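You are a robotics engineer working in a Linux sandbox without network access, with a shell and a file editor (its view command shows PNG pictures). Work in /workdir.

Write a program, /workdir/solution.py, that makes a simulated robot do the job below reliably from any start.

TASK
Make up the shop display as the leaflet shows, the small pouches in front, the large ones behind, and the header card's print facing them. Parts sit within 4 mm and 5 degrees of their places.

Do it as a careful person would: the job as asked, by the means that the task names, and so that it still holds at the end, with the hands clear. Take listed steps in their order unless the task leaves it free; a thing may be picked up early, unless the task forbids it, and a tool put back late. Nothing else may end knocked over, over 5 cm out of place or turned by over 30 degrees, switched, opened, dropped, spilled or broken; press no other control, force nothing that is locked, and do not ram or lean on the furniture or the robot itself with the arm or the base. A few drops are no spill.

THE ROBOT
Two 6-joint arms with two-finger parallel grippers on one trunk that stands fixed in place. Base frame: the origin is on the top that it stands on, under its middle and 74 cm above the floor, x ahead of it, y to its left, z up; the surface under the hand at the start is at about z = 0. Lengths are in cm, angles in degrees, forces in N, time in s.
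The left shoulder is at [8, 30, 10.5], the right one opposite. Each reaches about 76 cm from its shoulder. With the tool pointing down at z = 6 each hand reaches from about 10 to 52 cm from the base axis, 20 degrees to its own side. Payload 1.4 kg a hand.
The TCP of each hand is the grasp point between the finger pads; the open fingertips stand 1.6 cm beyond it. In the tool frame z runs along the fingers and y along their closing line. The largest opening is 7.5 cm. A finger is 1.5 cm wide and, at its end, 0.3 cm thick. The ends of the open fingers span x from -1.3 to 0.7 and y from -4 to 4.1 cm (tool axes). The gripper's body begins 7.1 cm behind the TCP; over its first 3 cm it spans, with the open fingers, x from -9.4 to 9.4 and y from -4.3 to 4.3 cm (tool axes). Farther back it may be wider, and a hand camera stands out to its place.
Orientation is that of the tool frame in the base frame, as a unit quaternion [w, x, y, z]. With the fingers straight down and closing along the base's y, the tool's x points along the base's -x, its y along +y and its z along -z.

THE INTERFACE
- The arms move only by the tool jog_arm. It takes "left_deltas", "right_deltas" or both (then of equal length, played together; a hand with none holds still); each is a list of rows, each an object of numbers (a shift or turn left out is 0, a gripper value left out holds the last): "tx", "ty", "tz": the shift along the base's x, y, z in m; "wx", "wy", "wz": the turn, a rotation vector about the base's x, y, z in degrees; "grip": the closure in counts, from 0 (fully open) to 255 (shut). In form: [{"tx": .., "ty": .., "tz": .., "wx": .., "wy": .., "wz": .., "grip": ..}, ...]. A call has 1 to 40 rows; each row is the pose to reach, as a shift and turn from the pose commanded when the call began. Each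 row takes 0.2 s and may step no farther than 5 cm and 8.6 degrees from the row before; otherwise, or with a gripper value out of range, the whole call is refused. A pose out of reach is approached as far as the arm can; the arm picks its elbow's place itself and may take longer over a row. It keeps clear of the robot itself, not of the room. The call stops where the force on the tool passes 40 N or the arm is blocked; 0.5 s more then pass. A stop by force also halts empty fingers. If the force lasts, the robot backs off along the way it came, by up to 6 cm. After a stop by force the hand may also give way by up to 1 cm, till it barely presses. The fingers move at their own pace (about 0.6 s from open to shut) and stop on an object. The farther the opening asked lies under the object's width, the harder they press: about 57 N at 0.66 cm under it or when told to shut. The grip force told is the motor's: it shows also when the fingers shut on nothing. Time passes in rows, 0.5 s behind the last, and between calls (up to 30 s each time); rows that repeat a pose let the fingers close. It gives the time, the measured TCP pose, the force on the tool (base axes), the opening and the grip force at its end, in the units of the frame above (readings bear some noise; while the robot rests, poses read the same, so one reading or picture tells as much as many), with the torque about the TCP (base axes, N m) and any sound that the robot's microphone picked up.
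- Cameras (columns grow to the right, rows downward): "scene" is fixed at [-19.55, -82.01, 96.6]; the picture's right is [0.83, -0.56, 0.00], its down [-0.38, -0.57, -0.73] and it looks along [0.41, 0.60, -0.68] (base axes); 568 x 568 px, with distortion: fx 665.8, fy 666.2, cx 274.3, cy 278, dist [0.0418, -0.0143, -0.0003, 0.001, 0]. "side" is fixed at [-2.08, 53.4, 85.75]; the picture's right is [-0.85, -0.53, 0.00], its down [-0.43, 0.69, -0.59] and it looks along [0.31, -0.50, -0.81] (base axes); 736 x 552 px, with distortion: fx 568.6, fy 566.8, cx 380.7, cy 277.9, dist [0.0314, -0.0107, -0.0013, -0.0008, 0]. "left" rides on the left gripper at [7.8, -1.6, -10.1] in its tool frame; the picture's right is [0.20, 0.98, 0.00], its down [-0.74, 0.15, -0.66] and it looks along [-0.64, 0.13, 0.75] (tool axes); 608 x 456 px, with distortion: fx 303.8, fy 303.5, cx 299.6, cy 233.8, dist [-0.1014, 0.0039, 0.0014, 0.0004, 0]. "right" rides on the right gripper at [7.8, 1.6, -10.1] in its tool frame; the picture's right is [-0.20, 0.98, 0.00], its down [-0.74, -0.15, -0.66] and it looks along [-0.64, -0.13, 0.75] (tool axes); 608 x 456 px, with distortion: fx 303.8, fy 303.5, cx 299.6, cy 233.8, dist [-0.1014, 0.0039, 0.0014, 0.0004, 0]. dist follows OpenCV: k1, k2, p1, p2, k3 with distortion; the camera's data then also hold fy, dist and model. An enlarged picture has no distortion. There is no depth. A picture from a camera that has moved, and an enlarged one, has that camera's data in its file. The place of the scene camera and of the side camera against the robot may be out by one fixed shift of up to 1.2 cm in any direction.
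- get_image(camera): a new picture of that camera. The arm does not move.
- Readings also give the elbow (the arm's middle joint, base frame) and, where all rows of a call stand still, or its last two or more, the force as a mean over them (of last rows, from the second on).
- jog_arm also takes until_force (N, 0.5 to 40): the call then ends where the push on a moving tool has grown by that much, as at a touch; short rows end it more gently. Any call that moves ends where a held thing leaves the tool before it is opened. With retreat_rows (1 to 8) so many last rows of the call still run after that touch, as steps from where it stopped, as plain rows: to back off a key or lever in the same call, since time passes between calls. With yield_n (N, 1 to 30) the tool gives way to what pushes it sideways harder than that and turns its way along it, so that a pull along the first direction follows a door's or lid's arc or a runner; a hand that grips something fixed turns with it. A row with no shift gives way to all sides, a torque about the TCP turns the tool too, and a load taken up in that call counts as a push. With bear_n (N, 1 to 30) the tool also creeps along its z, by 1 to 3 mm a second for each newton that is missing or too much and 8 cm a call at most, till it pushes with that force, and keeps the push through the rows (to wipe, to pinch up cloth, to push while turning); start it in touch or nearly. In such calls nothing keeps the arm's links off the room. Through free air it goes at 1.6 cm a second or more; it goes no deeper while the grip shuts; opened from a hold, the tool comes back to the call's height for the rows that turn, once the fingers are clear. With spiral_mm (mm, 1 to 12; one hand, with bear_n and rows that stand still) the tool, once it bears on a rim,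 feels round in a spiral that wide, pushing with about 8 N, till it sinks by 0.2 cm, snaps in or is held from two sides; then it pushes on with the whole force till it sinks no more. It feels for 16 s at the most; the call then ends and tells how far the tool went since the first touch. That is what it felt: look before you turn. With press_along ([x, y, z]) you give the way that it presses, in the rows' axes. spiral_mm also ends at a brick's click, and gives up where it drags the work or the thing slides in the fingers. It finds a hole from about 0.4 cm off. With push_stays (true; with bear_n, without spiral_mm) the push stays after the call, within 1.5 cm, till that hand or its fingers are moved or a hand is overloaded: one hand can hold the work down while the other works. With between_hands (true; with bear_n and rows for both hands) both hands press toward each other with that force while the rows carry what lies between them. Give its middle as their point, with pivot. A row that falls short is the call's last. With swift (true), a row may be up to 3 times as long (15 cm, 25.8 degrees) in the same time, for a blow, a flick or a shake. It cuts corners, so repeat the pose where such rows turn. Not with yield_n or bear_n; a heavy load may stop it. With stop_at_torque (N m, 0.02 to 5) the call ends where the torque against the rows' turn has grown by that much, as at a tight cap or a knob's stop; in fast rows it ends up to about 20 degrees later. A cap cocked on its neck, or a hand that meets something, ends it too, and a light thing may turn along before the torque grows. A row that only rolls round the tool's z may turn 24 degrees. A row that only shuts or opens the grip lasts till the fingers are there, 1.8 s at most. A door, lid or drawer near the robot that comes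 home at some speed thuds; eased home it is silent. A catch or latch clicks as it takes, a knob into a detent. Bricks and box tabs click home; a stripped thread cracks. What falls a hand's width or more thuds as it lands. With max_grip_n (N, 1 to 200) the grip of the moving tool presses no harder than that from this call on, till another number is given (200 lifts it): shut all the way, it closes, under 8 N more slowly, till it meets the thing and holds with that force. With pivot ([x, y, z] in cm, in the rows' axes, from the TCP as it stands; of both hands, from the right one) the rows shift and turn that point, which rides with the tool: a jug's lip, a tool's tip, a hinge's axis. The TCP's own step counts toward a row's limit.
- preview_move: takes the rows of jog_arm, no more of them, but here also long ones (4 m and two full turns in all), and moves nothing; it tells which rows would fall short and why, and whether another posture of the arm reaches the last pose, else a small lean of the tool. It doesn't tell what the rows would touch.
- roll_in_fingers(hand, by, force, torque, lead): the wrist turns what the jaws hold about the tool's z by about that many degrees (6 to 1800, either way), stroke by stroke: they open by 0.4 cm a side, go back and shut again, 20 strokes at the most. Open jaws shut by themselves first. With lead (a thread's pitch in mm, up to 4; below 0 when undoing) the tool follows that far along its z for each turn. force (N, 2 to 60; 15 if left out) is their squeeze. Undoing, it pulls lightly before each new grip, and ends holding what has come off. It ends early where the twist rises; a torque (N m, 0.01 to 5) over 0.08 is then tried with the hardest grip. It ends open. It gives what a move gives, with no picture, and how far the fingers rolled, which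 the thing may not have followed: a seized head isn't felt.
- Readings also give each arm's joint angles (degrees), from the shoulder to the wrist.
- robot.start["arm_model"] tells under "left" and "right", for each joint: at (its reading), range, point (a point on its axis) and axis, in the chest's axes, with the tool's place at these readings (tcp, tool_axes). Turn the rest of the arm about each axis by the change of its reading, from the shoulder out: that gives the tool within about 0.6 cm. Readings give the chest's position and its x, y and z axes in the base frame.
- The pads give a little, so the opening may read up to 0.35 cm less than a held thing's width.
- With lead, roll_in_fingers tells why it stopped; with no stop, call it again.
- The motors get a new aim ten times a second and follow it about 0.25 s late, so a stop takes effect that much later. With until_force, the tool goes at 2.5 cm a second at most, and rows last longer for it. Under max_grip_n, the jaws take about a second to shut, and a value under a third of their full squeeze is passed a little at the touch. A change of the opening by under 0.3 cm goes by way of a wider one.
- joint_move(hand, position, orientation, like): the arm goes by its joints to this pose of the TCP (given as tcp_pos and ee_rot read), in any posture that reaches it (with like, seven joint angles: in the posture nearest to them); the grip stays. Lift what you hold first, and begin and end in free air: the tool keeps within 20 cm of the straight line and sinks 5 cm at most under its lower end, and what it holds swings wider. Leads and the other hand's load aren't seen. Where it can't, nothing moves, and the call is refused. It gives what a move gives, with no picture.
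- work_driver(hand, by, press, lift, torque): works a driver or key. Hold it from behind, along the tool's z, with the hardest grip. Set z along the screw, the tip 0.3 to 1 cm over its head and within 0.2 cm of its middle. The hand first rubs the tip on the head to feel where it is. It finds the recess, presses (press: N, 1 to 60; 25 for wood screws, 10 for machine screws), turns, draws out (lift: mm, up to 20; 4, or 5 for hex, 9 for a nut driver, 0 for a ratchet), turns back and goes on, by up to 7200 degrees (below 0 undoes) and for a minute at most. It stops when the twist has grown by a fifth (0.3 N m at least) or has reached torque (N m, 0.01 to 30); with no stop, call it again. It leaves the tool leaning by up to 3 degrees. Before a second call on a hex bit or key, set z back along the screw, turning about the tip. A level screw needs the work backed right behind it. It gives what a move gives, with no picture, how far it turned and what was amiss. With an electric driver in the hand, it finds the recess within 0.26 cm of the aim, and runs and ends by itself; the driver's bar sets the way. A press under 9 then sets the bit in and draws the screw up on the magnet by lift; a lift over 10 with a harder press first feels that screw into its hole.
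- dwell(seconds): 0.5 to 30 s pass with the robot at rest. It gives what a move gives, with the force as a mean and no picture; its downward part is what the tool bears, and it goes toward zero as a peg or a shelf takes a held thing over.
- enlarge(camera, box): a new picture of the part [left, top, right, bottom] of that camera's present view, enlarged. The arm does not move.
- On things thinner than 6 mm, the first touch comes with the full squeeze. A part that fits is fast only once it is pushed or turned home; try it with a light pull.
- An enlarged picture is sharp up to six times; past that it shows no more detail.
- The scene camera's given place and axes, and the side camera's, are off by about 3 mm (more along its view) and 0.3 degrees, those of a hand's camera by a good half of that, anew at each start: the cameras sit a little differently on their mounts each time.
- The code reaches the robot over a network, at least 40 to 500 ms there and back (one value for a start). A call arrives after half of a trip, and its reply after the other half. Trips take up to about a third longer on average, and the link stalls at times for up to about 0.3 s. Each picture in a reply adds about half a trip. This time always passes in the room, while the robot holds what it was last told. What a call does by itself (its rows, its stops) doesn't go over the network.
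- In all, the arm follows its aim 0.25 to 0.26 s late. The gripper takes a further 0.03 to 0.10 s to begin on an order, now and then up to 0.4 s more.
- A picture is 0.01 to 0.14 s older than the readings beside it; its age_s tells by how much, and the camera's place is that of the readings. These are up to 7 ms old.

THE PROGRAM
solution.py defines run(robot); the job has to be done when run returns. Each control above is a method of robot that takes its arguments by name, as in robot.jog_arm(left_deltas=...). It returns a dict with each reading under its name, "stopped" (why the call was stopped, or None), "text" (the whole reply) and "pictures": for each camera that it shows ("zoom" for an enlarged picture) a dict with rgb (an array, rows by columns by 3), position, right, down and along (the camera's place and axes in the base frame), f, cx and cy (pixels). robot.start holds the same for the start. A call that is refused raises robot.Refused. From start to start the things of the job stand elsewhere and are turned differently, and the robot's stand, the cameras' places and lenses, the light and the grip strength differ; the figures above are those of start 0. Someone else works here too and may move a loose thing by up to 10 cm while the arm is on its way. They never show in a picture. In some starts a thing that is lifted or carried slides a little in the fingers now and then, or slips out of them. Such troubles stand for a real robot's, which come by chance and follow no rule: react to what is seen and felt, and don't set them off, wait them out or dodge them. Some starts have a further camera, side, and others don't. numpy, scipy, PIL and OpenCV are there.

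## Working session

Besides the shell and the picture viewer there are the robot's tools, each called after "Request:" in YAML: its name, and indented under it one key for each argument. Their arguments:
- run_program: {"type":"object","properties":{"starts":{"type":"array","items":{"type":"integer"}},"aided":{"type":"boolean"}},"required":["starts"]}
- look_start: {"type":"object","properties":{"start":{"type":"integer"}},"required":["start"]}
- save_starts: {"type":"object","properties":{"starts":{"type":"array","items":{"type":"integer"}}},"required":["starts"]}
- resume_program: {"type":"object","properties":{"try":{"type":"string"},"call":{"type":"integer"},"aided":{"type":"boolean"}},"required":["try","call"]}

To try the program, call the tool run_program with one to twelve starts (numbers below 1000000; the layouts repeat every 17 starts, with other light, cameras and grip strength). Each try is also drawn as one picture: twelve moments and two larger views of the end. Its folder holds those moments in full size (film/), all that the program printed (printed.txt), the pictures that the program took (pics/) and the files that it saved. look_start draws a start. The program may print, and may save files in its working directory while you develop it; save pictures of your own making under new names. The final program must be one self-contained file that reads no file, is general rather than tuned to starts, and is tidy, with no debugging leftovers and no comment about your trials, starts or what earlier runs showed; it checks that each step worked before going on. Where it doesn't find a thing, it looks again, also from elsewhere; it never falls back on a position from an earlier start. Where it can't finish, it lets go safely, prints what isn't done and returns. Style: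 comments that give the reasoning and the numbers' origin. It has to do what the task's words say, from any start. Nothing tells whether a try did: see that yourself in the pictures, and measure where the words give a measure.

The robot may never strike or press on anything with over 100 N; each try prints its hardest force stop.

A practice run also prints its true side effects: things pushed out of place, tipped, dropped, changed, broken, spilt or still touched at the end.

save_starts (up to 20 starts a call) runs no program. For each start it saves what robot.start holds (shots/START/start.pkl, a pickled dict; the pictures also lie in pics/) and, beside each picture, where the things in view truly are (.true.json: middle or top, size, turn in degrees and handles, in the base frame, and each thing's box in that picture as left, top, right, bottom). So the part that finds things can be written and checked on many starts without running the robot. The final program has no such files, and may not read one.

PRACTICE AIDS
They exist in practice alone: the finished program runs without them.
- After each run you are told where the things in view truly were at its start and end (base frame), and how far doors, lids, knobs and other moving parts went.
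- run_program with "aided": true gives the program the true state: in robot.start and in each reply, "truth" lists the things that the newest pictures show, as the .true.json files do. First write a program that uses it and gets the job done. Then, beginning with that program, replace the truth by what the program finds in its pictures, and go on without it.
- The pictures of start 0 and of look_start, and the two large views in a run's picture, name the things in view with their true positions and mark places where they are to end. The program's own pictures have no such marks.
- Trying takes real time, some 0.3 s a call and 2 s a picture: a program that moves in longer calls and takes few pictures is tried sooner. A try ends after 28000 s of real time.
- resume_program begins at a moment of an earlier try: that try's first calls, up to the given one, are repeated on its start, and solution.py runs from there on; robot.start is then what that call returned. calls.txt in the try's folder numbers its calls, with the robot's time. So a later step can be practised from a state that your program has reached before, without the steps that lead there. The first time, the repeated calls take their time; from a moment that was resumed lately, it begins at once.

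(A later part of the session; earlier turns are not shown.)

```bash
cd /workdir && cat src/c_vision.py src/d_find.py
```

```text
# ------------------------------------------------------------- fitting models to pictures

TONE_WEIGHT = np.array([1.0, 2.0, 2.0])


def tones(rgb):
    """Log brightness, warmth and greenness; the 30 keeps dark grain from reading as colour."""
    total = rgb.sum(-1) + 30
    red, green, blue = rgb[..., 0], rgb[..., 1], rgb[..., 2]
    return np.stack([np.log(total), (red - blue) / total, (green - (red + blue) / 2) / total], -1)


def picture_pose(picture):
    u, _, vt = np.linalg.svd(np.array([picture["right"], picture["down"], picture["along"]], float).T)
    return pose(u @ vt, picture["position"])


class View:
    """A picture, its camera's pose T, and the pixels that the robot itself covers."""

    def __init__(self, picture, T=None):
        self.rgb, self.lens, self.clutter = picture["rgb"], None, np.False_
        self.height, self.width = self.rgb.shape[:2]
        self.focal = np.array([picture["f"], picture.get("fy", picture["f"])], float)
        self.centre = np.array([picture["cx"], picture["cy"]], float)
        self.dist = np.array(picture.get("dist", np.zeros(5)), float)
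        self.T = picture_pose(picture) if T is None else T
        self.smooth = cv2.GaussianBlur(self.rgb.astype(np.float32), (0, 0), 0.7)
        self.covered = np.zeros((self.height, self.width), np.uint8)

    @property
    def eye(self):
        return self.T[:3, 3]

    def project(self, points):
        """Pixels and depths."""
        Q = (points - self.eye) @ self.T[:3, :3]
        x, y = Q[..., 0] / np.maximum(Q[..., 2], 0.5), Q[..., 1] / np.maximum(Q[..., 2], 0.5)
        k1, k2, p1, p2, _ = self.dist
        r2 = np.minimum(x * x + y * y, 2.5)
        gain = 1 + k1 * r2 + k2 * r2 * r2
        bent = np.stack([x * gain + 2 * p1 * x * y + p2 * (r2 + 2 * x * x),
                         y * gain + 2 * p2 * x * y + p1 * (r2 + 2 * y * y)], -1)
        return bent * self.focal + self.centre, Q[..., 2]

    def slack(self, points):
        """Pixels that an edge there may be out by: one, and 0.6 mm for the error of the models."""
        return np.hypot(1, 0.06 * self.focal[0] / np.maximum(norm(points - self.eye), 6))

    def rays(self, pixels):
        xy = cv2.undistortPoints(((pixels - self.centre) / self.focal).reshape(-1, 1, 2), np.eye(3), self.dist)
        return unit(np.c_[xy[:, 0], np.ones(len(xy))] @ self.T[:3, :3].T)

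    def lookup(self, image, pixels):
        column = np.clip(np.rint(pixels[..., 0]), 0, self.width - 1).astype(int)
        return image[np.clip(np.rint(pixels[..., 1]), 0, self.height - 1).astype(int), column]

    def shows(self, points, border=4):
        """The points' pixels, and whether they are in the picture and not covered."""
        pixels, depth = self.project(points)
        inside = (pixels > border).all(-1) & (pixels < np.array([self.width, self.height]) - 1 - border).all(-1)
        return pixels, inside & (depth > 2) & (self.lookup(self.covered, pixels) == 0)

    def cover_spheres(self, centres, radii):
        around = np.linspace(0, 2 * np.pi, 12, endpoint=False)[:, None]
        for centre, radius in zip(centres, radii):
            sight = unit(centre - self.eye)
            a = unit(np.cross(sight, self.T[:3, 1]))
            self.cover_hull(centre + radius * (np.cos(around) * a + np.sin(around) * np.cross(sight, a)))

    def cover_hull(self, points):
        pixels, depth = self.project(points)
        if depth.min() > 1:
            cv2.fillConvexPoly(self.covered, cv2.convexHull(np.rint(pixels).astype(np.int32)), 1)

    def cover_gripper(self, tool, opening, pad=0.2):
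        """The camera's own fingers and body, as convex pieces with a margin for the mount."""
        # Finger sections: z, x from, x to, thickness.
        sections = [(1.6, -0.65, 0.65, 0.27), (-1.3, -3.0, 0.7, 0.65), (-6.8, -8.5, 0.7, 2.7), (-8.5, -10, 0.7, 2.7)]
        for side, pair in itertools.product((-1, 1), zip(sections, sections[1:])):
            self.cover_hull(apply(tool, [(x, side * (opening / 2 + y), z + pad) for z, a, b, thick in pair
                                         for x in (a - pad, b + pad) for y in (-pad, thick + pad)]))
        self.cover_hull(apply(tool, list(itertools.product((-6, 1), (-4.6, 4.6), (-6.2, -10.5)))))


class Edges:
    """Points along the visible edges of some things, each with the direction across it in the
    picture and the change of tone that is expected in that direction. Offsets across an edge are
    counted in steps of its slack."""

    def __init__(self, view, targets, others=(), gap=5):
        lines = np.concatenate([apply(T, solid.lines(apply(inv(T), view.eye))) for solid, T in targets])
        along = lines[:, 1] - lines[:, 0]
        ends = view.project(lines)[0]
        length = (np.minimum(norm(ends[:, 1] - ends[:, 0]), norm(along) * view.focal[0] / 6)
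                  / view.slack(lines.mean(1)))
        count = np.minimum(length / gap + (np.arange(len(lines)) * 0.618) % 1, 300).astype(int)
        line = np.repeat(np.arange(len(lines)), count)
        share = (np.arange(len(line)) - np.repeat(np.cumsum(count) - count, count) + 0.5) / count[line]
        points = lines[line, 0] + along[line] * share[:, None]
        keep = np.unique(np.rint(points / 0.03).astype(int) @ (1, 1 << 16, 1 << 32), return_index=True)[1]
        keep = keep[view.shows(points[keep])[1]]
        points, along = points[keep], unit(along[line[keep]])

        # An edge shows where the rays just to either side of it meet different surfaces.
        reach, sight = norm(points - view.eye), unit(points - view.eye)
        across = unit(np.cross(sight, along))
        (near_a, mat_a, normal_a), (near_b, mat_b, normal_b) = (
            cast([*targets, *others], view.eye, unit(points + side * 0.012 * across - view.eye)) for side in (-1, 1))
        change = LOOK[mat_b] - LOOK[mat_a]
        # Faces that look up are lighter; wood is lighter or darker than the table by the light.
        change[:, 0] += 0.45 * (normal_b[:, 2] - normal_a[:, 2]) - 0.2 * (norm(normal_b) - norm(normal_a))
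        change[(mat_a != mat_b) & (np.minimum(mat_a, mat_b) <= WOOD)
               & ~np.isin(np.maximum(mat_a, mat_b), (WHITE, NAVY, PAPER)), 0] = 0
        change *= TONE_WEIGHT
        with np.errstate(invalid="ignore"):
            # A hollow corner only darkens softly, so it can't be placed.
            hollow = ((np.abs(near_a - near_b) < 0.35) & (mat_a == mat_b)
                      & (((normal_b - normal_a) * across).sum(1) < 0))
        keep = ((np.abs(np.minimum(near_a, near_b) - reach) < 0.35) & ~hollow & (norm(change) > 0.15)
                & (mat_a != UNKNOWN) & (mat_b != UNKNOWN))
        self.view, self.points, self.change = view, points[keep], unit(change[keep])
        self.pixels = view.project(self.points)[0]
        self.along = unit(view.project(self.points + 0.02 * along[keep])[0] - self.pixels)
        sideways = view.project(self.points + 0.02 * across[keep])[0] - self.pixels
        self.slack = view.slack(self.points)[:, None]
        self.across = unit(sideways - (sideways * self.along).sum(1)[:, None] * self.along) * self.slack

    def __len__(self):
        return len(self.points)

    def move(self, M):
        self.points = apply(M, self.points)
        self.pixels = self.view.project(self.points)[0]

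    def jacobian(self, centre):
        """Steps across each edge for a unit of each part of a twist about centre."""
        return np.stack([((self.view.project(apply(twist(x, centre), self.points))[0] - self.pixels)
                          * self.across).sum(1) * 1e3 for x in 1e-3 * np.eye(6)], 1) / self.slack ** 2

    def profiles(self, reach, rows=slice(None)):
        """Offsets across the edges in half steps, and at each the change of tone in the expected
        direction and the plain contrast."""
        offsets, rgb = np.arange(-reach - 1, reach + 1.01, 0.5), 0
        for aside in (-1.5, 0, 1.5):
            at = ((self.pixels[rows] + aside * self.along[rows])[:, None]
                  + self.across[rows, None] * offsets[:, None]).astype(np.float32)
            rgb = rgb + cv2.remap(self.view.smooth, at, None, cv2.INTER_LINEAR, borderMode=cv2.BORDER_REPLICATE) / 3
        tone = tones(rgb) * TONE_WEIGHT
        strength = ((tone[:, 4:] - tone[:, :-4]) * self.change[rows, None]).sum(2)
        strength *= self.view.lookup(self.view.covered, at[:, 2:-2]) == 0
        return offsets[2:-2], strength.astype(np.float32), norm(rgb[:, 3:-1] - rgb[:, 1:-3])

    def match(self, reach):
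        """Offset of the best fitting edge in the picture within reach, and whether there is one."""
        offsets, strength, contrast = self.profiles(reach)
        peak = (strength >= cv2.dilate(strength, np.ones((1, 5)))) & (strength > 0.035)
        peak[:, [0, 1, -2, -1]] = False
        score = peak * np.minimum(strength, 0.2) * np.exp(-0.5 * (offsets / (0.6 * reach)) ** 2)
        row, k = np.arange(len(self)), np.clip(score.argmax(1), 3, len(offsets) - 4)
        k += contrast[row[:, None], k[:, None] + np.arange(-2, 3)].argmax(1) - 2
        a, b, c = (contrast[row, k + i] for i in (-1, 0, 1))
        return offsets[k] + 0.5 * np.clip((a - c) / np.minimum(2 * (a - 2 * b + c), -1e-6), -0.5, 0.5), score.max(1) > 0


def rough_twist(edge_sets, centre, covariance):
    """Search the prior for the twist that lays the most edge points on edges of the pictures:
    random tries, then ever finer ones round the best."""
    root = np.linalg.cholesky(covariance)
    rows = slice(None, None, 1 + sum(map(len, edge_sets)) // 350)
    J = np.concatenate([edges.jacobian(centre)[rows] @ root for edges in edge_sets]).astype(np.float32)
    scatter = np.percentile(norm(J), 70)
    reach = int(np.clip(3 * scatter, 6, 120))
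    strength = np.concatenate([edges.profiles(reach, rows)[1] for edges in edge_sets])
    peak = (strength > 0.042) & (strength >= cv2.dilate(strength, np.ones((1, 5))))
    index, width = np.arange(peak.shape[1]), peak.shape[1]
    before = index - np.maximum.accumulate(np.where(peak, index, -999), 1)
    after = np.minimum.accumulate(np.where(peak, index, 999)[:, ::-1], 1)[:, ::-1] - index
    to_peak = np.minimum(before, after) / 2
    tries, step, tolerance = np.vstack([np.zeros(6), RNG.normal(size=(4000, 6))]), 0.5, max(scatter / 4, 1.2)
    while True:
        table = np.exp(-0.5 * (to_peak / tolerance) ** 2)
        table -= table.mean(1, keepdims=True)
        table[:, [0, -1]] = 0
        column = np.clip(2 * (tries.astype(np.float32) @ J.T + reach) + 0.5, 0, width - 1).astype(int)
        score = table.ravel()[column + np.arange(len(J)) * width].mean(1) - 0.002 * (tries ** 2).sum(1)
        best = tries[np.argsort(-score)[:60]]
        if tolerance <= 1.2 and step < 0.1:
            return root @ best[0]
        tolerance, step = max(tolerance * 0.75, 1.2), step * 0.72
        shape = np.linalg.cholesky(np.linalg.inv(2 * J.T @ J / len(J) / tolerance ** 2 + np.eye(6) / max(step, 0.15) ** 2))
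        tries = np.vstack([best, np.repeat(best, 25, 0) + RNG.normal(size=(1500, 6)) @ shape.T])


class Fit:
    """The rigid move M of the targets that lays their edges on those in the views, given a prior
    covariance about centre. count edge points agree to a step; share is their part of all, and
    worst their part of those that tell the level direction which fits least."""

    def __init__(self, views, targets, others, centre, covariance, search=True):
        def sample(x):
            sets = [Edges(view, moved(twist(x, centre), targets), others) for view in views]
            return [edges for edges in sets if len(edges) > 3]

        self.M, self.centre, self.information = np.eye(4), centre, np.zeros((6, 6))
        self.covariance, self.count, self.share, self.worst, self.expected = covariance, 0, 0.0, 0.0, 0
        x, prior = np.zeros(6), np.linalg.inv(covariance)
        edge_sets = sample(x)
        if search and edge_sets:
            x = rough_twist(edge_sets, centre, covariance)
            edge_sets = sample(x)
        for reach in (6, 5, 4, 3, 3):
            if reach == 4:
                edge_sets = sample(x)
            if not edge_sets:
                return
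            offsets, found = (np.concatenate(part) for part in zip(*[edges.match(reach) for edges in edge_sets]))
            J = np.concatenate([edges.jacobian(centre + x[:3]) for edges in edge_sets])
            dx = np.zeros(6)
            for _ in range(6):
                # Neighbouring points err alike, so each counts as if it were good to 2.5 steps.
                weight = found / (1 + ((offsets - J @ dx) / (0.25 * reach)) ** 2) ** 2 / 6
                information = J.T @ (J * weight[:, None])
                dx = np.linalg.solve(information + prior, J.T @ (weight * offsets) - prior @ x)
            for edges in edge_sets:
                edges.move(twist(dx, centre + x[:3]))
            x = np.r_[x[:3] + dx[:3], rotvec(rot(dx[3:]) @ rot(x[3:]))]
        self.x, self.M, self.information = x, twist(x, centre), information
        self.covariance = np.linalg.inv(information + prior)
        agree = found & (np.abs(offsets - J @ dx) < 1)
        self.expected, self.count, self.share = len(found), int(agree.sum()), agree.mean()
        J = unit(J[:, :2])
        self.worst = np.linalg.eigvals(np.linalg.solve(J.T @ J + 4 * np.eye(2), J[agree].T @ J[agree] + 2 * np.eye(2))).real.min()

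    @property
    def good(self):
        """Fits that hold have shares of 0.55 to 0.95, those that miss mostly under 0.45."""
        return self.share > 0.5 and self.count > 20 or self.share > 0.85 and self.count > 12

    @property
    def firm(self):
        """A box that has slid along its sides still fits half of its edges."""
        return self.good and self.worst > 0.4
# --------------------------------------------------------- searching the whole table top

def likelihoods():
    """Log chance of each colour class in a picture (columns) for each true material (rows)."""
    table = np.full((BLANK + 1, UNKNOWN + 1), 0.015)
    for material, chances in {
            TABLE: {TABLE: 0.7, WHITE: 0.17, WOOD: 0.04}, ROOM: {WHITE: 0.65, WOOD: 0.35},
            WOOD: {WOOD: 0.8, TABLE: 0.06, WHITE: 0.03}, WHITE: {WHITE: 0.4, TABLE: 0.5, WOOD: 0.06},
            PAPER: {WHITE: 0.75, TABLE: 0.12, WOOD: 0.1}, INK: {WOOD: 0.85, WHITE: 0.15},
            BLANK: {WHITE: 0.88, WOOD: 0.12},
            NAVY: {NAVY: 0.5, BLUE: 0.3, TABLE: 0.08, WHITE: 0.06},
            **{c: {c: 0.85, TABLE: 0.04, WHITE: 0.02, WOOD: 0.02} for c in COLOURS}}.items():
        table[material, list(chances)] = list(chances.values())
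    table[BLUE, NAVY], table[:, UNKNOWN] = 0.1, 1
    return np.log(table).astype(np.float32)


LIKELIHOOD = likelihoods()
TABLE_TOP = np.array([(x, y, 0.0) for x in range(4, 62, 2) for y in range(-50, 62, 2)])


def balanced(view):
    """Hue, saturation and value, after the grey table has given the white balance."""
    pixels, shown = view.shows(TABLE_TOP)
    samples = view.lookup(view.smooth, pixels[shown]) if shown.sum() > 40 else view.smooth[::8, ::8].reshape(-1, 3)
    saturation = 1 - samples.min(1) / (samples.max(1) + 1)
    samples = samples[saturation <= max(min(np.percentile(saturation, 60), 0.22), np.percentile(saturation, 10))]
    grey = np.median(samples[samples.sum(1) >= np.percentile(samples.sum(1), 20)], 0)
    return cv2.split(cv2.cvtColor(view.smooth / grey.astype(np.float32), cv2.COLOR_RGB2HSV))


def colour_classes(view):
    """Each pixel's material by its hue."""
    hue, saturation, value = balanced(view)
    hue = (hue + 30) % 360 - 30
    seen = np.where(value > 1.2, WHITE, TABLE).astype(np.uint8)
    for material, low, high, least in ((WOOD, 20, 48, 0.26), (ORANGE, 7, 23, 0.55), (RED, -15, 7, 0.45),
                                       (GREEN, 70, 130, 0.4), (NAVY, 210, 250, 0.27), (BLUE, 215, 250, 0.62)):
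        seen[(hue > low) & (hue <= high) & (saturation > least) & (value > 0.12)] = material
    return seen


def print_classes(view):
    """WOOD for what is a fifth darker than its surroundings, as print is in light or shade; else WHITE."""
    _, saturation, value = balanced(view)
    size = int(view.focal[0] * 10 / norm(view.eye - (55, 15, 10))) | 1
    lightness = cv2.blur(value * (1 - saturation), (size // 10 | 1,) * 2)
    paper = cv2.morphologyEx(lightness, cv2.MORPH_CLOSE, np.ones((size, size), np.uint8))
    return np.where(lightness < 0.8 * paper, WOOD, WHITE).astype(np.uint8)


def skin_of(things, step):
    rows = [(solid.skin(step), T) for solid, T in things]
    return np.vstack([np.c_[apply(T, skin[:, :3]), skin[:, 3:6] @ T[:3, :3].T, skin[:, 6]] for skin, T in rows])


def grid(x, y, step):
    return np.array([(a, b, 0.0) for a in np.arange(x[0], x[1] + 1e-6, step) for b in np.arange(y[0], y[1] + 1e-6, step)])


def around(p, half, step):
    return p + grid((-half, half), (-half, half), step)


def in_front(things, eye, points):
    """Which of the points have none of the things between them and the eye."""
    return cast(things, eye, unit(points - eye))[0] > norm(points - eye) - 0.5


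class Survey:
    """Tells how much better the pictures' colours are explained with a thing at some place than
    without it: the gain in log chance, summed over its visible surface in square cm."""

    CELL = 3

    def __init__(self, views, classify=colour_classes):
        self.views, self.seen = views, [classify(view) for view in views]
        for view, seen in zip(views, self.seen):
            seen[view.covered > 0] = seen[[0, -1]] = seen[:, [0, -1]] = UNKNOWN
        self.rays = [view.rays(np.mgrid[:view.height:self.CELL, :view.width:self.CELL].reshape(2, -1).T[:, ::-1]
                               + (self.CELL - 1) / 2) for view in views]

    def layer(self, things):
        """Distance and material of the things on a coarse raster of each picture."""
        return [cast(things, view.eye, rays)[:2] for view, rays in zip(self.views, self.rays)]

    @staticmethod
    def merge(layers):
        merged = []
        for stack in zip(*layers):
            distance, material = (np.array(part) for part in zip(*stack))
            merged.append((distance.min(0), np.take_along_axis(material, distance.argmin(0)[None], 0)[0]))
        return merged

    def contradictions(self, things):
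        """Raster cells of each picture with a colour missing or a pouch's colour in excess; two
        cells, about a centimetre, are allowed for."""
        def near(image, *materials):
            return cv2.dilate(np.isin(image, materials).astype(np.uint8), np.ones((5, 5))) > 0

        for seen, (_, material) in zip(self.seen, self.layer(things)):
            seen = seen[::self.CELL, ::self.CELL]
            material = material.reshape(seen.shape)
            odd = (material == WOOD) & ~near(seen, WOOD, ORANGE, UNKNOWN)
            for colour in COLOURS:
                alike = {BLUE: NAVY, ORANGE: WOOD}.get(colour, colour)
                odd |= (material == colour) & ~near(seen, colour, alike, UNKNOWN)
                odd |= (seen == colour) & ~near(material, colour, alike, PAPER)
            yield cv2.morphologyEx(odd.astype(np.uint8), cv2.MORPH_OPEN, np.ones((2, 2))) > 0

    def probe(self, skin, places, things=()):
        """For a skin shifted to each of the places: what every picture shows at its points. What the
        things in the skin hide of it is worked out once for each 20 cm square of places."""
        probes, squares = [], np.unique((places - places.min(0)) // 20 @ (1, 100, 0), return_inverse=True)[1]
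        for view, seen in zip(self.views, self.seen):
            points = (places[:, None] + skin[:, :3]).astype(np.float32)
            to_eye = view.eye.astype(np.float32) - points
            distance = np.sqrt(np.einsum("ijk,ijk->ij", to_eye, to_eye))
            area = np.einsum("ijk,jk->ij", to_eye, skin[:, 3:6].astype(np.float32)) / distance
            for square in range(squares.max() + 1 if things else 0):
                area[squares == square] *= in_front(things, view.eye - places[squares == square].mean(0), skin[:, :3])
            place, point = np.nonzero(area > 0)
            pixels, depth = view.project(points[place, point])
            column, row = np.clip(pixels + 0.5, 0, (view.width - 1, view.height - 1)).astype(np.int32).T
            shown = (depth > 3) & (seen[row, column] != UNKNOWN)
            place, point, column, row = place[shown], point[shown], column[shown], row[shown]
            probes.append((place.astype(np.int32), point.astype(np.int16), seen[row, column],
                           row // self.CELL * -(-view.width // self.CELL) + column // self.CELL,
                           distance[place, point], area[place, point]))
        return probes, len(places)

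    def gains(self, probe, materials, backdrop):
        probes, count = probe
        total, materials = np.zeros(count), materials.astype(int)
        for (place, point, seen, cell, distance, area), (far, behind) in zip(probes, backdrop):
            gain = LIKELIHOOD[materials[point], seen] - LIKELIHOOD[behind[cell], seen]
            total += np.bincount(place, gain * area * (distance < far[cell] + 0.3), count)
        return total

    def best_poses(self, skin, places, turns, backdrop, count, step, things=()):
        """The best few distinct (gain, pose) among the places and turns, each refined."""
        def scores(T, spots):
            turned = np.c_[apply(T, skin[:, :3]), skin[:, 3:6] @ T[:3, :3].T]
            return self.gains(self.probe(turned, spots, moved(T, things)), skin[:, 6], backdrop)

        table, found = np.array([scores(T, places) for T in turns]), []
        for _ in range(count):
            k, i = np.unravel_index(table.argmax(), table.shape)
            alike = [norm(rotvec(T @ inv(turns[k]))) < 25 * DEG for T in turns]
            table[np.ix_(alike, norm(places - places[i]) < 2.6 * step)] = -np.inf
            T, place = turns[k], places[i]
            for scale in (1, 0.4):
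                spots = around(place, step * scale, step * scale / 2)
                options = [turn(2, angle * scale * DEG) @ T for angle in (-6, -3, 0, 3, 6)]
                local = np.array([scores(option, spots) for option in options])
                k, i = np.unravel_index(local.argmax(), local.shape)
                T, place = options[k], spots[i]
            found.append((local.max(), shift(*place) @ T))
        return sorted(found, key=lambda entry: -entry[0])


def yaws(low, high, step):
    return turn(2, np.arange(low, high, step) * DEG)


def best_fitting(views, poses, things, others, covariance):
    """Of several rough poses of the things, the one whose edges fit best, with the count and
    share of fitting edge points. Each picture is fitted alone, as each camera errs its own way."""
    results = []
    for T in poses:
        fits = [Fit([view], moved(T, things), others, T[:3, 3], covariance) for view in views]
        best = max(fits, key=lambda fit: 2 * fit.count - fit.expected)
        # With the camera's error, the thing seems above or below the table: follow the line of sight.
        seen, eye = best.M @ T, views[fits.index(best)].eye
        seen[:3, 3] -= (seen[:3, 3] - eye) * seen[2, 3] / (seen[2, 3] - eye[2])
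        results.append((sum(max(2.5 * fit.count - fit.expected, 0) for fit in fits), flatten(seen), best))
    return max(results, key=lambda result: result[0])[1:]


ROUGH = spread((1.2, 1.2, 1), (0.5, 0.5, 3))


def find_tray(survey, backdrop, places, contents, others, guesses):
    """The tray's outline doesn't tell front from back; the edges of its labels and slot do."""
    rough = survey.best_poses(skin_of(contents, 3), places, yaws(0, 180 if len(contents) == 1 else 360, 12), backdrop, 4, 2, contents)
    poses = [T @ turn(2, flip) for gain, T in rough if gain >= min(0.5 * rough[0][0], rough[0][0]) for flip in (0, np.pi)]
    return best_fitting(survey.views, guesses + poses, contents, others, ROUGH)


def find_rack(survey, backdrop, places, contents, others, guesses):
    rough = survey.best_poses(skin_of(contents, 3), places, yaws(0, 360, 12), backdrop, 4, 2, contents)
    return best_fitting(survey.views, guesses + [T for _, T in rough], contents, others, ROUGH)


def find_leaflet(views, places):
    """The wall is as white as the sheet, so it is told by where its title and pictures are."""
    pictures = ([(10, 28.9, 10, 1), (10, 5.2, 3.2, 3.2), (-10, 5, 4.4, 3.4)] + [(y, 22.1, 3.9, 2.3) for y in (15, 5, -5, -15)]
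                + [(15, 13.3, 3.9, 2.3), (5, 13.2, 2.8, 2.5), (-5, 13.3, 2.4, 2.5)])
    lean = turn(1, LEAFLET_LEAN)
    rows = [[*apply(lean, (-0.3, y, z)), *apply(lean, (-4, 0, 0)),
             INK if any(abs(y - a) < wide and abs(z - b) < high for a, b, wide, high in pictures) else BLANK]
            for y in np.arange(-19, 20, 2) for z in np.arange(1, 30, 2)]
    survey = Survey(views, print_classes)
    backdrop = [(distance, np.full_like(material, ROOM)) for distance, material in survey.layer([])]
    return survey.best_poses(np.array(rows), places, yaws(-72, 73, 6), backdrop, 5, 2)[0]


def find_pouches(survey, backdrop, places, solids):
    """Gain and place of each standing pouch. They hide one another, so each in turn is put at its
    best place among the others, and pouches of one colour are tried in each other's places."""
    skins = [solid.skin(1.3) for solid in solids]
    probes = {}
    for solid, skin in zip(solids, skins):
        if solid.high[2] not in probes:
            probes[solid.high[2]] = survey.probe(skin, places)
    spot, layers, gain = {}, {}, {}

    def best(i, leave_out, near=None):
        rest = [j for j in spot if j not in leave_out]
        behind = survey.merge([backdrop] + [layers[j] for j in rest])

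        def pick(spots, probe):
            gains = survey.gains(probe, skins[i][:, 6], behind)
            for j in rest:
                gains[norm(spots - spot[j]) < 2 * POUCH_RADIUS - 0.6] = -np.inf
            return gains.max(), spots[gains.argmax()]

        if near is None:
            near = pick(places, probes[solids[i].high[2]])[1]
        spots = around(near, 1.8, 0.3)
        return pick(spots, survey.probe(skins[i], spots))

    def put(i, found):
        gain[i], spot[i] = found
        layers[i] = survey.layer([(solids[i], shift(*spot[i]))])

    order = sorted(range(len(solids)), key=lambda i: -solids[i].high[2])
    for _ in range(4):
        before = dict(spot)
        for i in order:
            put(i, best(i, [i]))
        for i, j in itertools.combinations(order, 2):
            if solids[i].materials[0] == solids[j].materials[0]:
                kept, swapped = ([best(i, [i, j], spot[a]), best(j, [i, j], spot[b])] for a, b in ((i, j), (j, i)))
                if swapped[0][0] + swapped[1][0] > kept[0][0] + kept[1][0]:
                    put(i, swapped[0])
                    put(j, swapped[1])
        if before and all(norm(before[i] - spot[i]) < 0.7 for i in order):
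            break
    return [(gain[i], spot[i]) for i in range(len(solids))]
```

```bash
cd /workdir && cat src/e_plan.py src/f_arm.py
```

```text
# ------------------------------------------------------------------------ keeping clear

def chain(link, a, b, radius, count):
    return [(link, *p, radius) for p in np.linspace(a, b, count)]


# The arm as spheres (link, x, y, z, radius), sized from pictures of it; link 6 is the tool.
ARM_SPHERES = np.array(
    chain(1, (0, 0, 8), (0, 0, 22), 3.8, 5)
    + chain(2, (0, -2, 0), (0, 2, 0), 3.8, 2) + chain(2, (5, -2, 6), (5, 2, 6), 3.5, 2)
    + chain(2, (9, 0, 6), (24.5, 0, 6), 3.6, 5)
    + chain(3, (4, 0, 4), (7.4, 0, 0), 3.2, 2)
    + [(3, 7.4 + 1.6 * np.cos(a), 1.6 * np.sin(a), z, 1.6) for a in np.arange(6) * np.pi / 3 for z in (5.5, 8.2)]
    + chain(6, (-4.4, 0, -11.5), (-4.4, 0, -16.6), 3.1, 3)
    + [(6, x, y, z, 1.1) for x in np.linspace(-8.5, -0.4, 6) for y in (-3.2, 3.2) for z in (-7.9, -9.3)]
    + [(6, x, y, -8.6, 1.4) for x in (-8.3, -0.6) for y in (-1.1, 1.1)])
# One finger, measured from its pad's face: wedge-shaped, straight on the camera's side.
FINGER_SPHERES = np.array(
    [(0.35, 0.1, 1.3, 0.3), (-0.35, 0.1, 1.3, 0.3), (0.3, 0.2, 0.3, 0.35), (-0.9, 0.2, 0.3, 0.35), (0.2, 0.25, -1.0, 0.45),
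     (-2.0, 0.25, -1.0, 0.45), (0.1, 0.5, -2.5, 0.65), (-3.2, 0.5, -2.5, 0.65), (-1.5, 0.5, -2.5, 0.65),
     (-0.1, 0.8, -4.2, 0.9), (-4.6, 0.8, -4.2, 0.9), (-2.3, 0.8, -4.2, 0.9),
     (-0.5, 1.3, -6.2, 1.3), (-3.2, 1.3, -6.2, 1.3), (-6.0, 1.3, -6.2, 1.3), (-8.7, 1.3, -6.9, 1.3)])
FULL_OPENING = 7.5


def spheres_of(hand, opening=FULL_OPENING, load=()):
    """All spheres of an arm; load holds (x, y, z, radius) rows in the tool frame."""
    side = -1 if hand == "left" else 1
    camera = chain(6, (0.5, 0.6 * side, -11.5), (6, 1.4 * side, -11.3), 0.9, 4) + [(6, 8.5, 1.8 * side, -11.2, 1.9)]
    fingers = [(6, x, s * (y + opening / 2), z, r) for x, y, z, r in FINGER_SPHERES for s in (-1, 1)]
    return np.vstack([ARM_SPHERES, camera, fingers] + [(6, *row) for row in load])


@cache
def spheres_in(solid):
    """Rows of (x, y, z, radius) that stand for a carried pouch or card."""
    if isinstance(solid, Round):
        return np.array([(0, 0, z, POUCH_RADIUS) for z in np.linspace(1.5, solid.high[2] - 2, 4)])
    xs, zs = (np.linspace(solid.low[i] + 0.3, solid.high[i] - 0.3, int((solid.high - solid.low)[i] / 2) + 2) for i in (0, 2))
    return np.array([(x, 0, z, 0.4) for i, x in enumerate(xs) for j, z in enumerate(zs)
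                     if x in xs[[0, -1]] or z in zs[[0, -1]] or i % 2 + j % 2 == 0])


def place_spheres(frames, spheres):
    frames = frames[..., spheres[:, 0].astype(int), :3, :]
    return (frames[..., :3] @ spheres[:, 1:4, None])[..., 0] + frames[..., 3]


class Obstacles:
    """The table, boxes (pose, low corner, high corner) and rods (end, end, radius). Where things
    may stand that aren't known yet, the hand has to stay over the height floor."""

    def __init__(self, boxes, rods, floor=0.0):
        frames = np.array([inv(T @ shift(*np.add(low, high) / 2)) for T, low, high in boxes])
        self.axes = frames[:, :3, :3].transpose(2, 1, 0).reshape(3, -1).astype(np.float32)
        self.origin = frames[:, :3, 3].T.ravel().astype(np.float32)
        self.half = np.array([np.subtract(high, low) / 2 for _, low, high in boxes], np.float32).T
        self.start = np.array([rod[0] for rod in rods], np.float32)
        along = np.array([rod[1] for rod in rods], np.float32) - self.start
        self.length, self.along = norm(along), unit(along)
        self.radius, self.floor = np.array([rod[2] for rod in rods], np.float32), floor

    def distance(self, points):
        P = points.reshape(-1, 3).astype(np.float32)
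        out = np.abs(P @ self.axes + self.origin).reshape(len(P), 3, -1) - self.half
        boxes = np.sqrt((np.maximum(out, 0) ** 2).sum(1)) + np.minimum(out.max(1), 0)
        t = P @ self.along.T - (self.start * self.along).sum(1)
        u = np.clip(t, 0, self.length)
        square = (P * P).sum(1)[:, None] - 2 * P @ self.start.T + (self.start ** 2).sum(1) - 2 * t * u + u * u
        rods = np.sqrt(np.maximum(square, 0)) - self.radius
        return np.minimum(P[:, 2], np.minimum(boxes.min(1), rods.min(1))).reshape(points.shape[:-1])


class Planner:
    """Ways through joint space that keep one arm, with its load, clear of the obstacles."""

    def __init__(self, arm, spheres, obstacles):
        self.arm, self.spheres, self.obstacles = arm, spheres, obstacles
        self.outer = spheres[:, 0] >= 3

    def gaps(self, q):
        """Each sphere's place, and its distances from the obstacles, the floor and its own arm. The robot
        goes by its readings in keeping off itself, with margins of its own that are in the radii here."""
        P = place_spheres(links(self.arm.base, q), self.spheres)
        frames, foot = links(self.arm.nominal, q - self.arm.errors[:6]), self.arm.nominal[:3, 3]
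        read, own = place_spheres(frames, self.spheres), np.inf
        shoulder, elbow = frames[..., 1, None, :3, 3], frames[..., 2, None, :3, 3]
        for a, b, radius in ((0 * UP, 7 * UP, 5.7), (foot * (1, 1, 0), foot, 5.0), (foot * (1, -1, 0), foot * (1, -1, 1), 8.3),
                             (shoulder, 0.75 * shoulder + 0.25 * elbow, 5.1), (shoulder, elbow, 3.8)):
            u = np.clip(((read - a) * (b - a)).sum(-1) / ((b - a) ** 2).sum(-1), 0, 1)
            own = np.minimum(own, norm(read - a - u[..., None] * (b - a)) - radius - self.arm.shyness)
        outer = np.where(self.outer, [P[..., 2] - self.obstacles.floor, own], np.inf)
        return P, np.stack([self.obstacles.distance(P), *outer], -2) - self.spheres[:, 4]

    def clearance(self, q):
        return self.gaps(q)[1].min((-2, -1))

    def way(self, start, goal, margin):
        """Corner angles from start to goal, or None. The margin holds but for the ends, where a sphere
        that is nearer than that has to gain room as it moves away."""
        ends = [self.gaps(q) for q in (start, goal)]

        def clear(q):
            (P, gaps), need = self.gaps(q), margin
            for there, gap in ends:
                away = norm(P - there)[:, None]
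                need = np.minimum(need, gap - 0.15 + 0.08 * away + 0.015 * away ** 2)
            return (gaps >= need).all() and usual_posture(q).all()

        def free(a, b):
            # The weights are each joint's longest lever, so nothing moves over 1.2 cm a step.
            q = np.linspace(a, b, int(norm((b - a) * (55, 55, 42, 32, 28, 16)) / 1.2) + 2)
            return clear(q[4::9] if len(q) > 4 else q) and clear(q)

        if free(start, goal):
            return [start, goal]
        trees = [[[start]], [[goal]]]
        for attempt in range(2000):
            grown, other = trees[attempt % 2], trees[1 - attempt % 2]
            route = grown[RNG.integers(len(grown)) if attempt > 40 else 0]
            # Most ways round lead over things, so new corners lean toward a raised arm.
            step = RNG.normal(size=6) * (0.3, 0.2, 0.2, 0.3, 0.3, 0.5) + (0, -0.25, 0, -0.1, 0, 0)
            q = np.clip(route[-1] + step * RNG.uniform(0.3, 1.15) ** 2, *(self.arm.limits + (4 * DEG, -4 * DEG)).T)
            if not free(route[-1], q):
                continue
            grown.append(route + [q])
            for rest in sorted(other, key=lambda r: norm(r[-1] - q))[:3]:
                if free(q, rest[-1]):
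                    corners = (grown[-1] + rest[::-1])[::1 if attempt % 2 == 0 else -1]
                    short, i = [start], 0
                    while i < len(corners) - 1:
                        i = next(j for j in range(len(corners) - 1, i, -1)
                                 if j == i + 1 or free(corners[i], corners[j]))
                        short.append(corners[i])
                    return short
        return None


def usual_posture(q):
    """Rows give tool poses, and the robot finds the same angles for them only away from the
    stretched elbow and with the wrist ahead of the arm's foot."""
    slope = q[..., 1] + q[..., 2]
    ahead = (SHOULDER + UPPER_ARM * np.sin(q[..., 1]) + FOREARM[0] * np.cos(slope) + FOREARM[1] * np.sin(slope)
             + WRIST * np.cos(slope + q[..., 3]))
    return (ahead > 5) & (q[..., 2] > -66 * DEG)
# ------------------------------------------------------------------------------- the arms

class Arm:
    """An arm with its gripper and camera. Its readings are out by degrees, so it keeps a model of
    their errors; angles q, the tool's pose and all goals are the true ones by that model."""

    # Spread of the errors: the joints' zeros, the twist of the arm's foot, that of the camera's mount.
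    ERRORS = np.r_[np.array([1.2, 1.2, 1.2, 3.5, 2.5, 2.5]) * DEG, 1.8, 1.0, 0.7, np.array([0.5, 1.2, 0.3]) * DEG,
                   [0.25] * 3, [0.2 * DEG] * 3]
    # What the model leaves over: the gears' play and the links' sag.
    REST = spread(0.08, 0.2)

    def __init__(self, robot, hand):
        self.robot, self.hand, self.nominal = robot, hand, ARM_BASE[hand]
        self.side = np.sign(self.nominal[1, 3])
        self.note(robot.start)
        self.home, self.command = self.reading, forward(self.nominal, self.reading)
        self.lens = View(robot.start["pictures"][hand])
        self.mount = inv(self.command) @ self.lens.T
        self.lens.cover_gripper(self.command, FULL_OPENING)
        self.lead, self.wanted, self.shyness = np.zeros(6), self.reading, 0.0
        self.sightings, self.calibrated = [], False
        self.calibrate()

    def note(self, reply):
        R = Rotation.from_quat(np.roll(reply[f"{self.hand}_ee_rot"], -1)).as_matrix()
        self.reply, self.opening = reply, reply[f"{self.hand}_opening"]
        self.reading = inverse(self.nominal, pose(R, reply[f"{self.hand}_tcp_pos"]))

    @property
    def q(self):
        return self.reading + self.errors[:6]

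    @property
    def aim(self):
        return self.wanted + self.errors[:6]

    @property
    def pose(self):
        return forward(self.base, self.q)

    def angles(self, T):
        return inverse(self.base, T)

    def room(self, q):
        """Angle left to the nearest joint limit; negative if beyond one or out of reach. The
        elbow's last degrees add little reach, so they count for less."""
        room = np.minimum(q - self.limits[:, 0], self.limits[:, 1] - q).min(-1)
        return np.where(usual_posture(q), np.minimum(room, 0.3 * (q[..., 2] + 62 * DEG)), -1.0)

    # The model of its errors

    def camera(self, reading, errors=None):
        errors = self.errors if errors is None else errors
        base = twist(errors[6:12], self.nominal[:3, 3]) @ self.nominal
        return forward(base, reading + errors[:6]) @ self.mount @ twist(errors[12:], np.zeros(3))

    def sensitivity(self, reading):
        """The camera's twist for one standard deviation of each error."""
        T = self.camera(reading)
        return np.stack([difference(T, self.camera(reading, self.errors + step)) for step in np.diag(self.ERRORS / 100)], 1) * 100

    def calibrate(self):
        """Fit the errors to the sightings (reading, camera pose, information). Besides, the tool
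        is within about a centimetre of its reading in the starting posture."""
        self.errors = np.zeros(len(self.ERRORS))
        for step in range(8):
            J, T = self.sensitivity(self.home), self.camera(self.home)
            lever = (T @ inv(self.mount) - T)[:3, 3]
            J = J[:3] + np.cross(J[3:].T, lever).T
            miss = forward(self.nominal, self.home)[:3, 3] - T[:3, 3] - lever
            A, b = np.eye(len(self.ERRORS)) + J.T @ J, J.T @ miss - self.errors / self.ERRORS
            for reading, T, information in self.sightings:
                J, miss = self.sensitivity(reading), difference(self.camera(reading), T)
                W = np.linalg.solve(np.eye(6) + information @ self.REST, information)
                if step > 2:
                    W = W / (1 + miss @ W @ miss / 8)
                A, b = A + J.T @ W @ J, b + J.T @ W @ miss
            self.errors = self.errors + np.linalg.solve(A, b) * self.ERRORS
        self.doubt = np.linalg.inv(A)
        self.base = twist(self.errors[6:12], self.nominal[:3, 3]) @ self.nominal
        # The robot keeps its readings within their ranges; the hard stops lie 2 degrees past those.
        self.limits = LIMITS + np.clip(self.errors[:6, None], (-2 * DEG, -np.inf), (np.inf, 2 * DEG))

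    # Looking

    def look(self):
        picture = self.robot.get_image(camera=self.hand)["pictures"][self.hand]
        self.reading = inverse(self.nominal, picture_pose(picture) @ inv(self.mount))
        view = View(picture, self.camera(self.reading))
        view.cover_gripper(self.pose, self.opening, 0.2 if self.sightings else 0.4)
        return view

    def preview(self, q):
        """The camera as it would stand at these angles, for telling what it would show."""
        self.lens.T = self.camera(q - self.errors[:6])
        return self.lens

    def looking_at(self, target, nearest, farthest, count=1500):
        """Random reachable angles from which the camera has the target over the fingers."""
        offset = target - self.base[:3, 3]
        tools = pointing(np.arctan2(offset[1], offset[0]) + RNG.normal(size=count) * 50 * DEG,
                         RNG.uniform(-15, 85, count) * DEG, RNG.normal(size=count) * 15 * DEG)
        sight = unit(np.c_[RNG.uniform(-0.2, 0.2, count), RNG.uniform(-0.3, -0.05, count), np.ones(count)])
        local = apply(self.mount, sight * RNG.uniform(nearest, farthest, (count, 1)))
        tools[:, :3, 3] = target - np.einsum("ijk,ik->ij", tools[:, :3, :3], local)
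        q = self.angles(tools)
        return q[(self.room(q) > 8 * DEG) & (np.abs(q[:, 4]) < 60 * DEG)]

    # Moving

    def jog(self, poses, **extra):
        rows = [dict(zip(("tx", "ty", "tz", "wx", "wy", "wz"),
                         (difference(self.command, T) / np.repeat((100, DEG), 3)).tolist()), **extra) for T in poses]
        try:
            self.note(self.robot.jog_arm(**{f"{self.hand}_deltas": rows}))
        except self.robot.Refused as refusal:
            raise Trouble(f"a move was refused: {refusal}") from refusal
        self.command = poses[-1]
        stopped, short = self.reply["stopped"], "out of reach" in self.reply["text"]
        if stopped or short:
            self.shyness += 0.5 * ("would meet" in self.reply["text"])
            self.resume()
            raise Surprise(f"the {self.hand} arm {stopped}") if stopped else Trouble(f"the {self.hand} arm fell short")

    def resume(self):
        """When a call ends early, the commanded pose isn't known; a move to where the tool is sets it."""
        self.command, self.lead, self.wanted = forward(self.nominal, self.reading), np.zeros(6), self.reading
        position, orientation, like = (list(self.reply[f"{self.hand}_{key}"]) for key in ("tcp_pos", "ee_rot", "joint angles"))
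        with suppress(self.robot.Refused):
            self.note(self.robot.joint_move(hand=self.hand, position=position, orientation=orientation, like=like))

    def follow(self, corners, pace=3.6):
        """Go through these angles, at most pace cm a row. The arm is a quarter second late, so
        each sharp corner is held for a row."""
        def commands(q):
            return forward(self.nominal, np.clip(q - self.errors[:6] + self.lead, *LIMITS.T))

        corners, poses = np.array(corners), []
        bends = np.r_[(unit(np.diff(corners[:-1], axis=0)) * unit(np.diff(corners[1:], axis=0))).sum(1) < 0.9, False]
        for a, b, bend in zip(corners, corners[1:], bends):
            fine = commands(np.linspace(a, b, 13))
            steps = np.array([difference(A, B) for A, B in zip(fine, fine[1:])])
            count = int(12 * max(norm(steps[:, :3]).max() / pace, norm(steps[:, 3:]).max() / (1.9 * pace * DEG))) + 1
            poses += [*commands(np.linspace(a, b, count + 1)[1:])] + [fine[-1]] * int(bend)
        poses[:1] = between(self.command, poses[0], 4.8, 8.3 * DEG)
        # In 22 rows the tool turns by less than half a turn, which a rotation vector can tell.
        for first in range(0, len(poses), 22):
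            self.jog(poses[first:first + 22])
        self.wanted = corners[-1] - self.errors[:6]

    def line(self, *goals, pace=1.0):
        """Straight from the last aim through the tool poses."""
        poses = [forward(self.base, self.aim)]
        for goal in goals:
            poses += between(poses[-1], goal, pace * 0.95, pace * 1.8 * DEG)
        q = self.angles(np.array(poses))
        if self.room(q).min() < -1.5 * DEG:
            raise Trouble(f"out of the {self.hand} arm's reach")
        self.follow(q, pace)

    def miss(self, points):
        """How far these points of the tool frame are from where the aim puts them; height matters less."""
        return norm((apply(self.pose, points) - apply(forward(self.base, self.aim), points)) * (1, 1, 0.6)).max()

    def settle(self, points, tolerance=0.08, tries=4):
        """Friction leaves each joint some tenths of a degree short, so add what is missing to the
        command till the points are there."""
        for _ in range(tries):
            if self.miss(points) < tolerance:
                break
            self.lead = np.clip(self.lead + self.aim - self.q, -1.2 * DEG, 1.2 * DEG)
            self.follow([self.aim] * 3)

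    def relax(self):
        """Command the pose that it is in, so that it stops pressing and won't jump."""
        self.lead = np.zeros(6)
        self.follow([self.q] * 2)

    def grip(self, opening):
        self.jog([self.command] * 3, grip=round(255 * (1 - opening / FULL_OPENING)))

    def column(self, T, height, pivot=(0, 0, 0)):
        """Angles for rising straight up from the tool pose T. Higher up the wrist can't point
        straight down, so the tool tilts outward, about the pivot (tool frame), as far as it must."""
        angles, tilt, centre = [self.angles(T)], 0.0, apply(T, pivot)
        axis = np.cross(unit((centre - self.base[:3, 3]) * (1, 1, 0)), UP)
        for z in np.linspace(0, height, int(height) + 2)[1:]:
            tilts = tilt + np.arange(0, 6, 0.5) * DEG
            q = self.angles(np.array([twist(np.r_[z * UP, axis * angle], centre) @ T for angle in tilts]))
            usable = np.flatnonzero(self.room(q) >= min(self.room(angles[0]), 4 * DEG))
            if not len(usable):
                break
            tilt = tilts[usable[0]]
            angles.append(q[usable[0]])
        return angles
```

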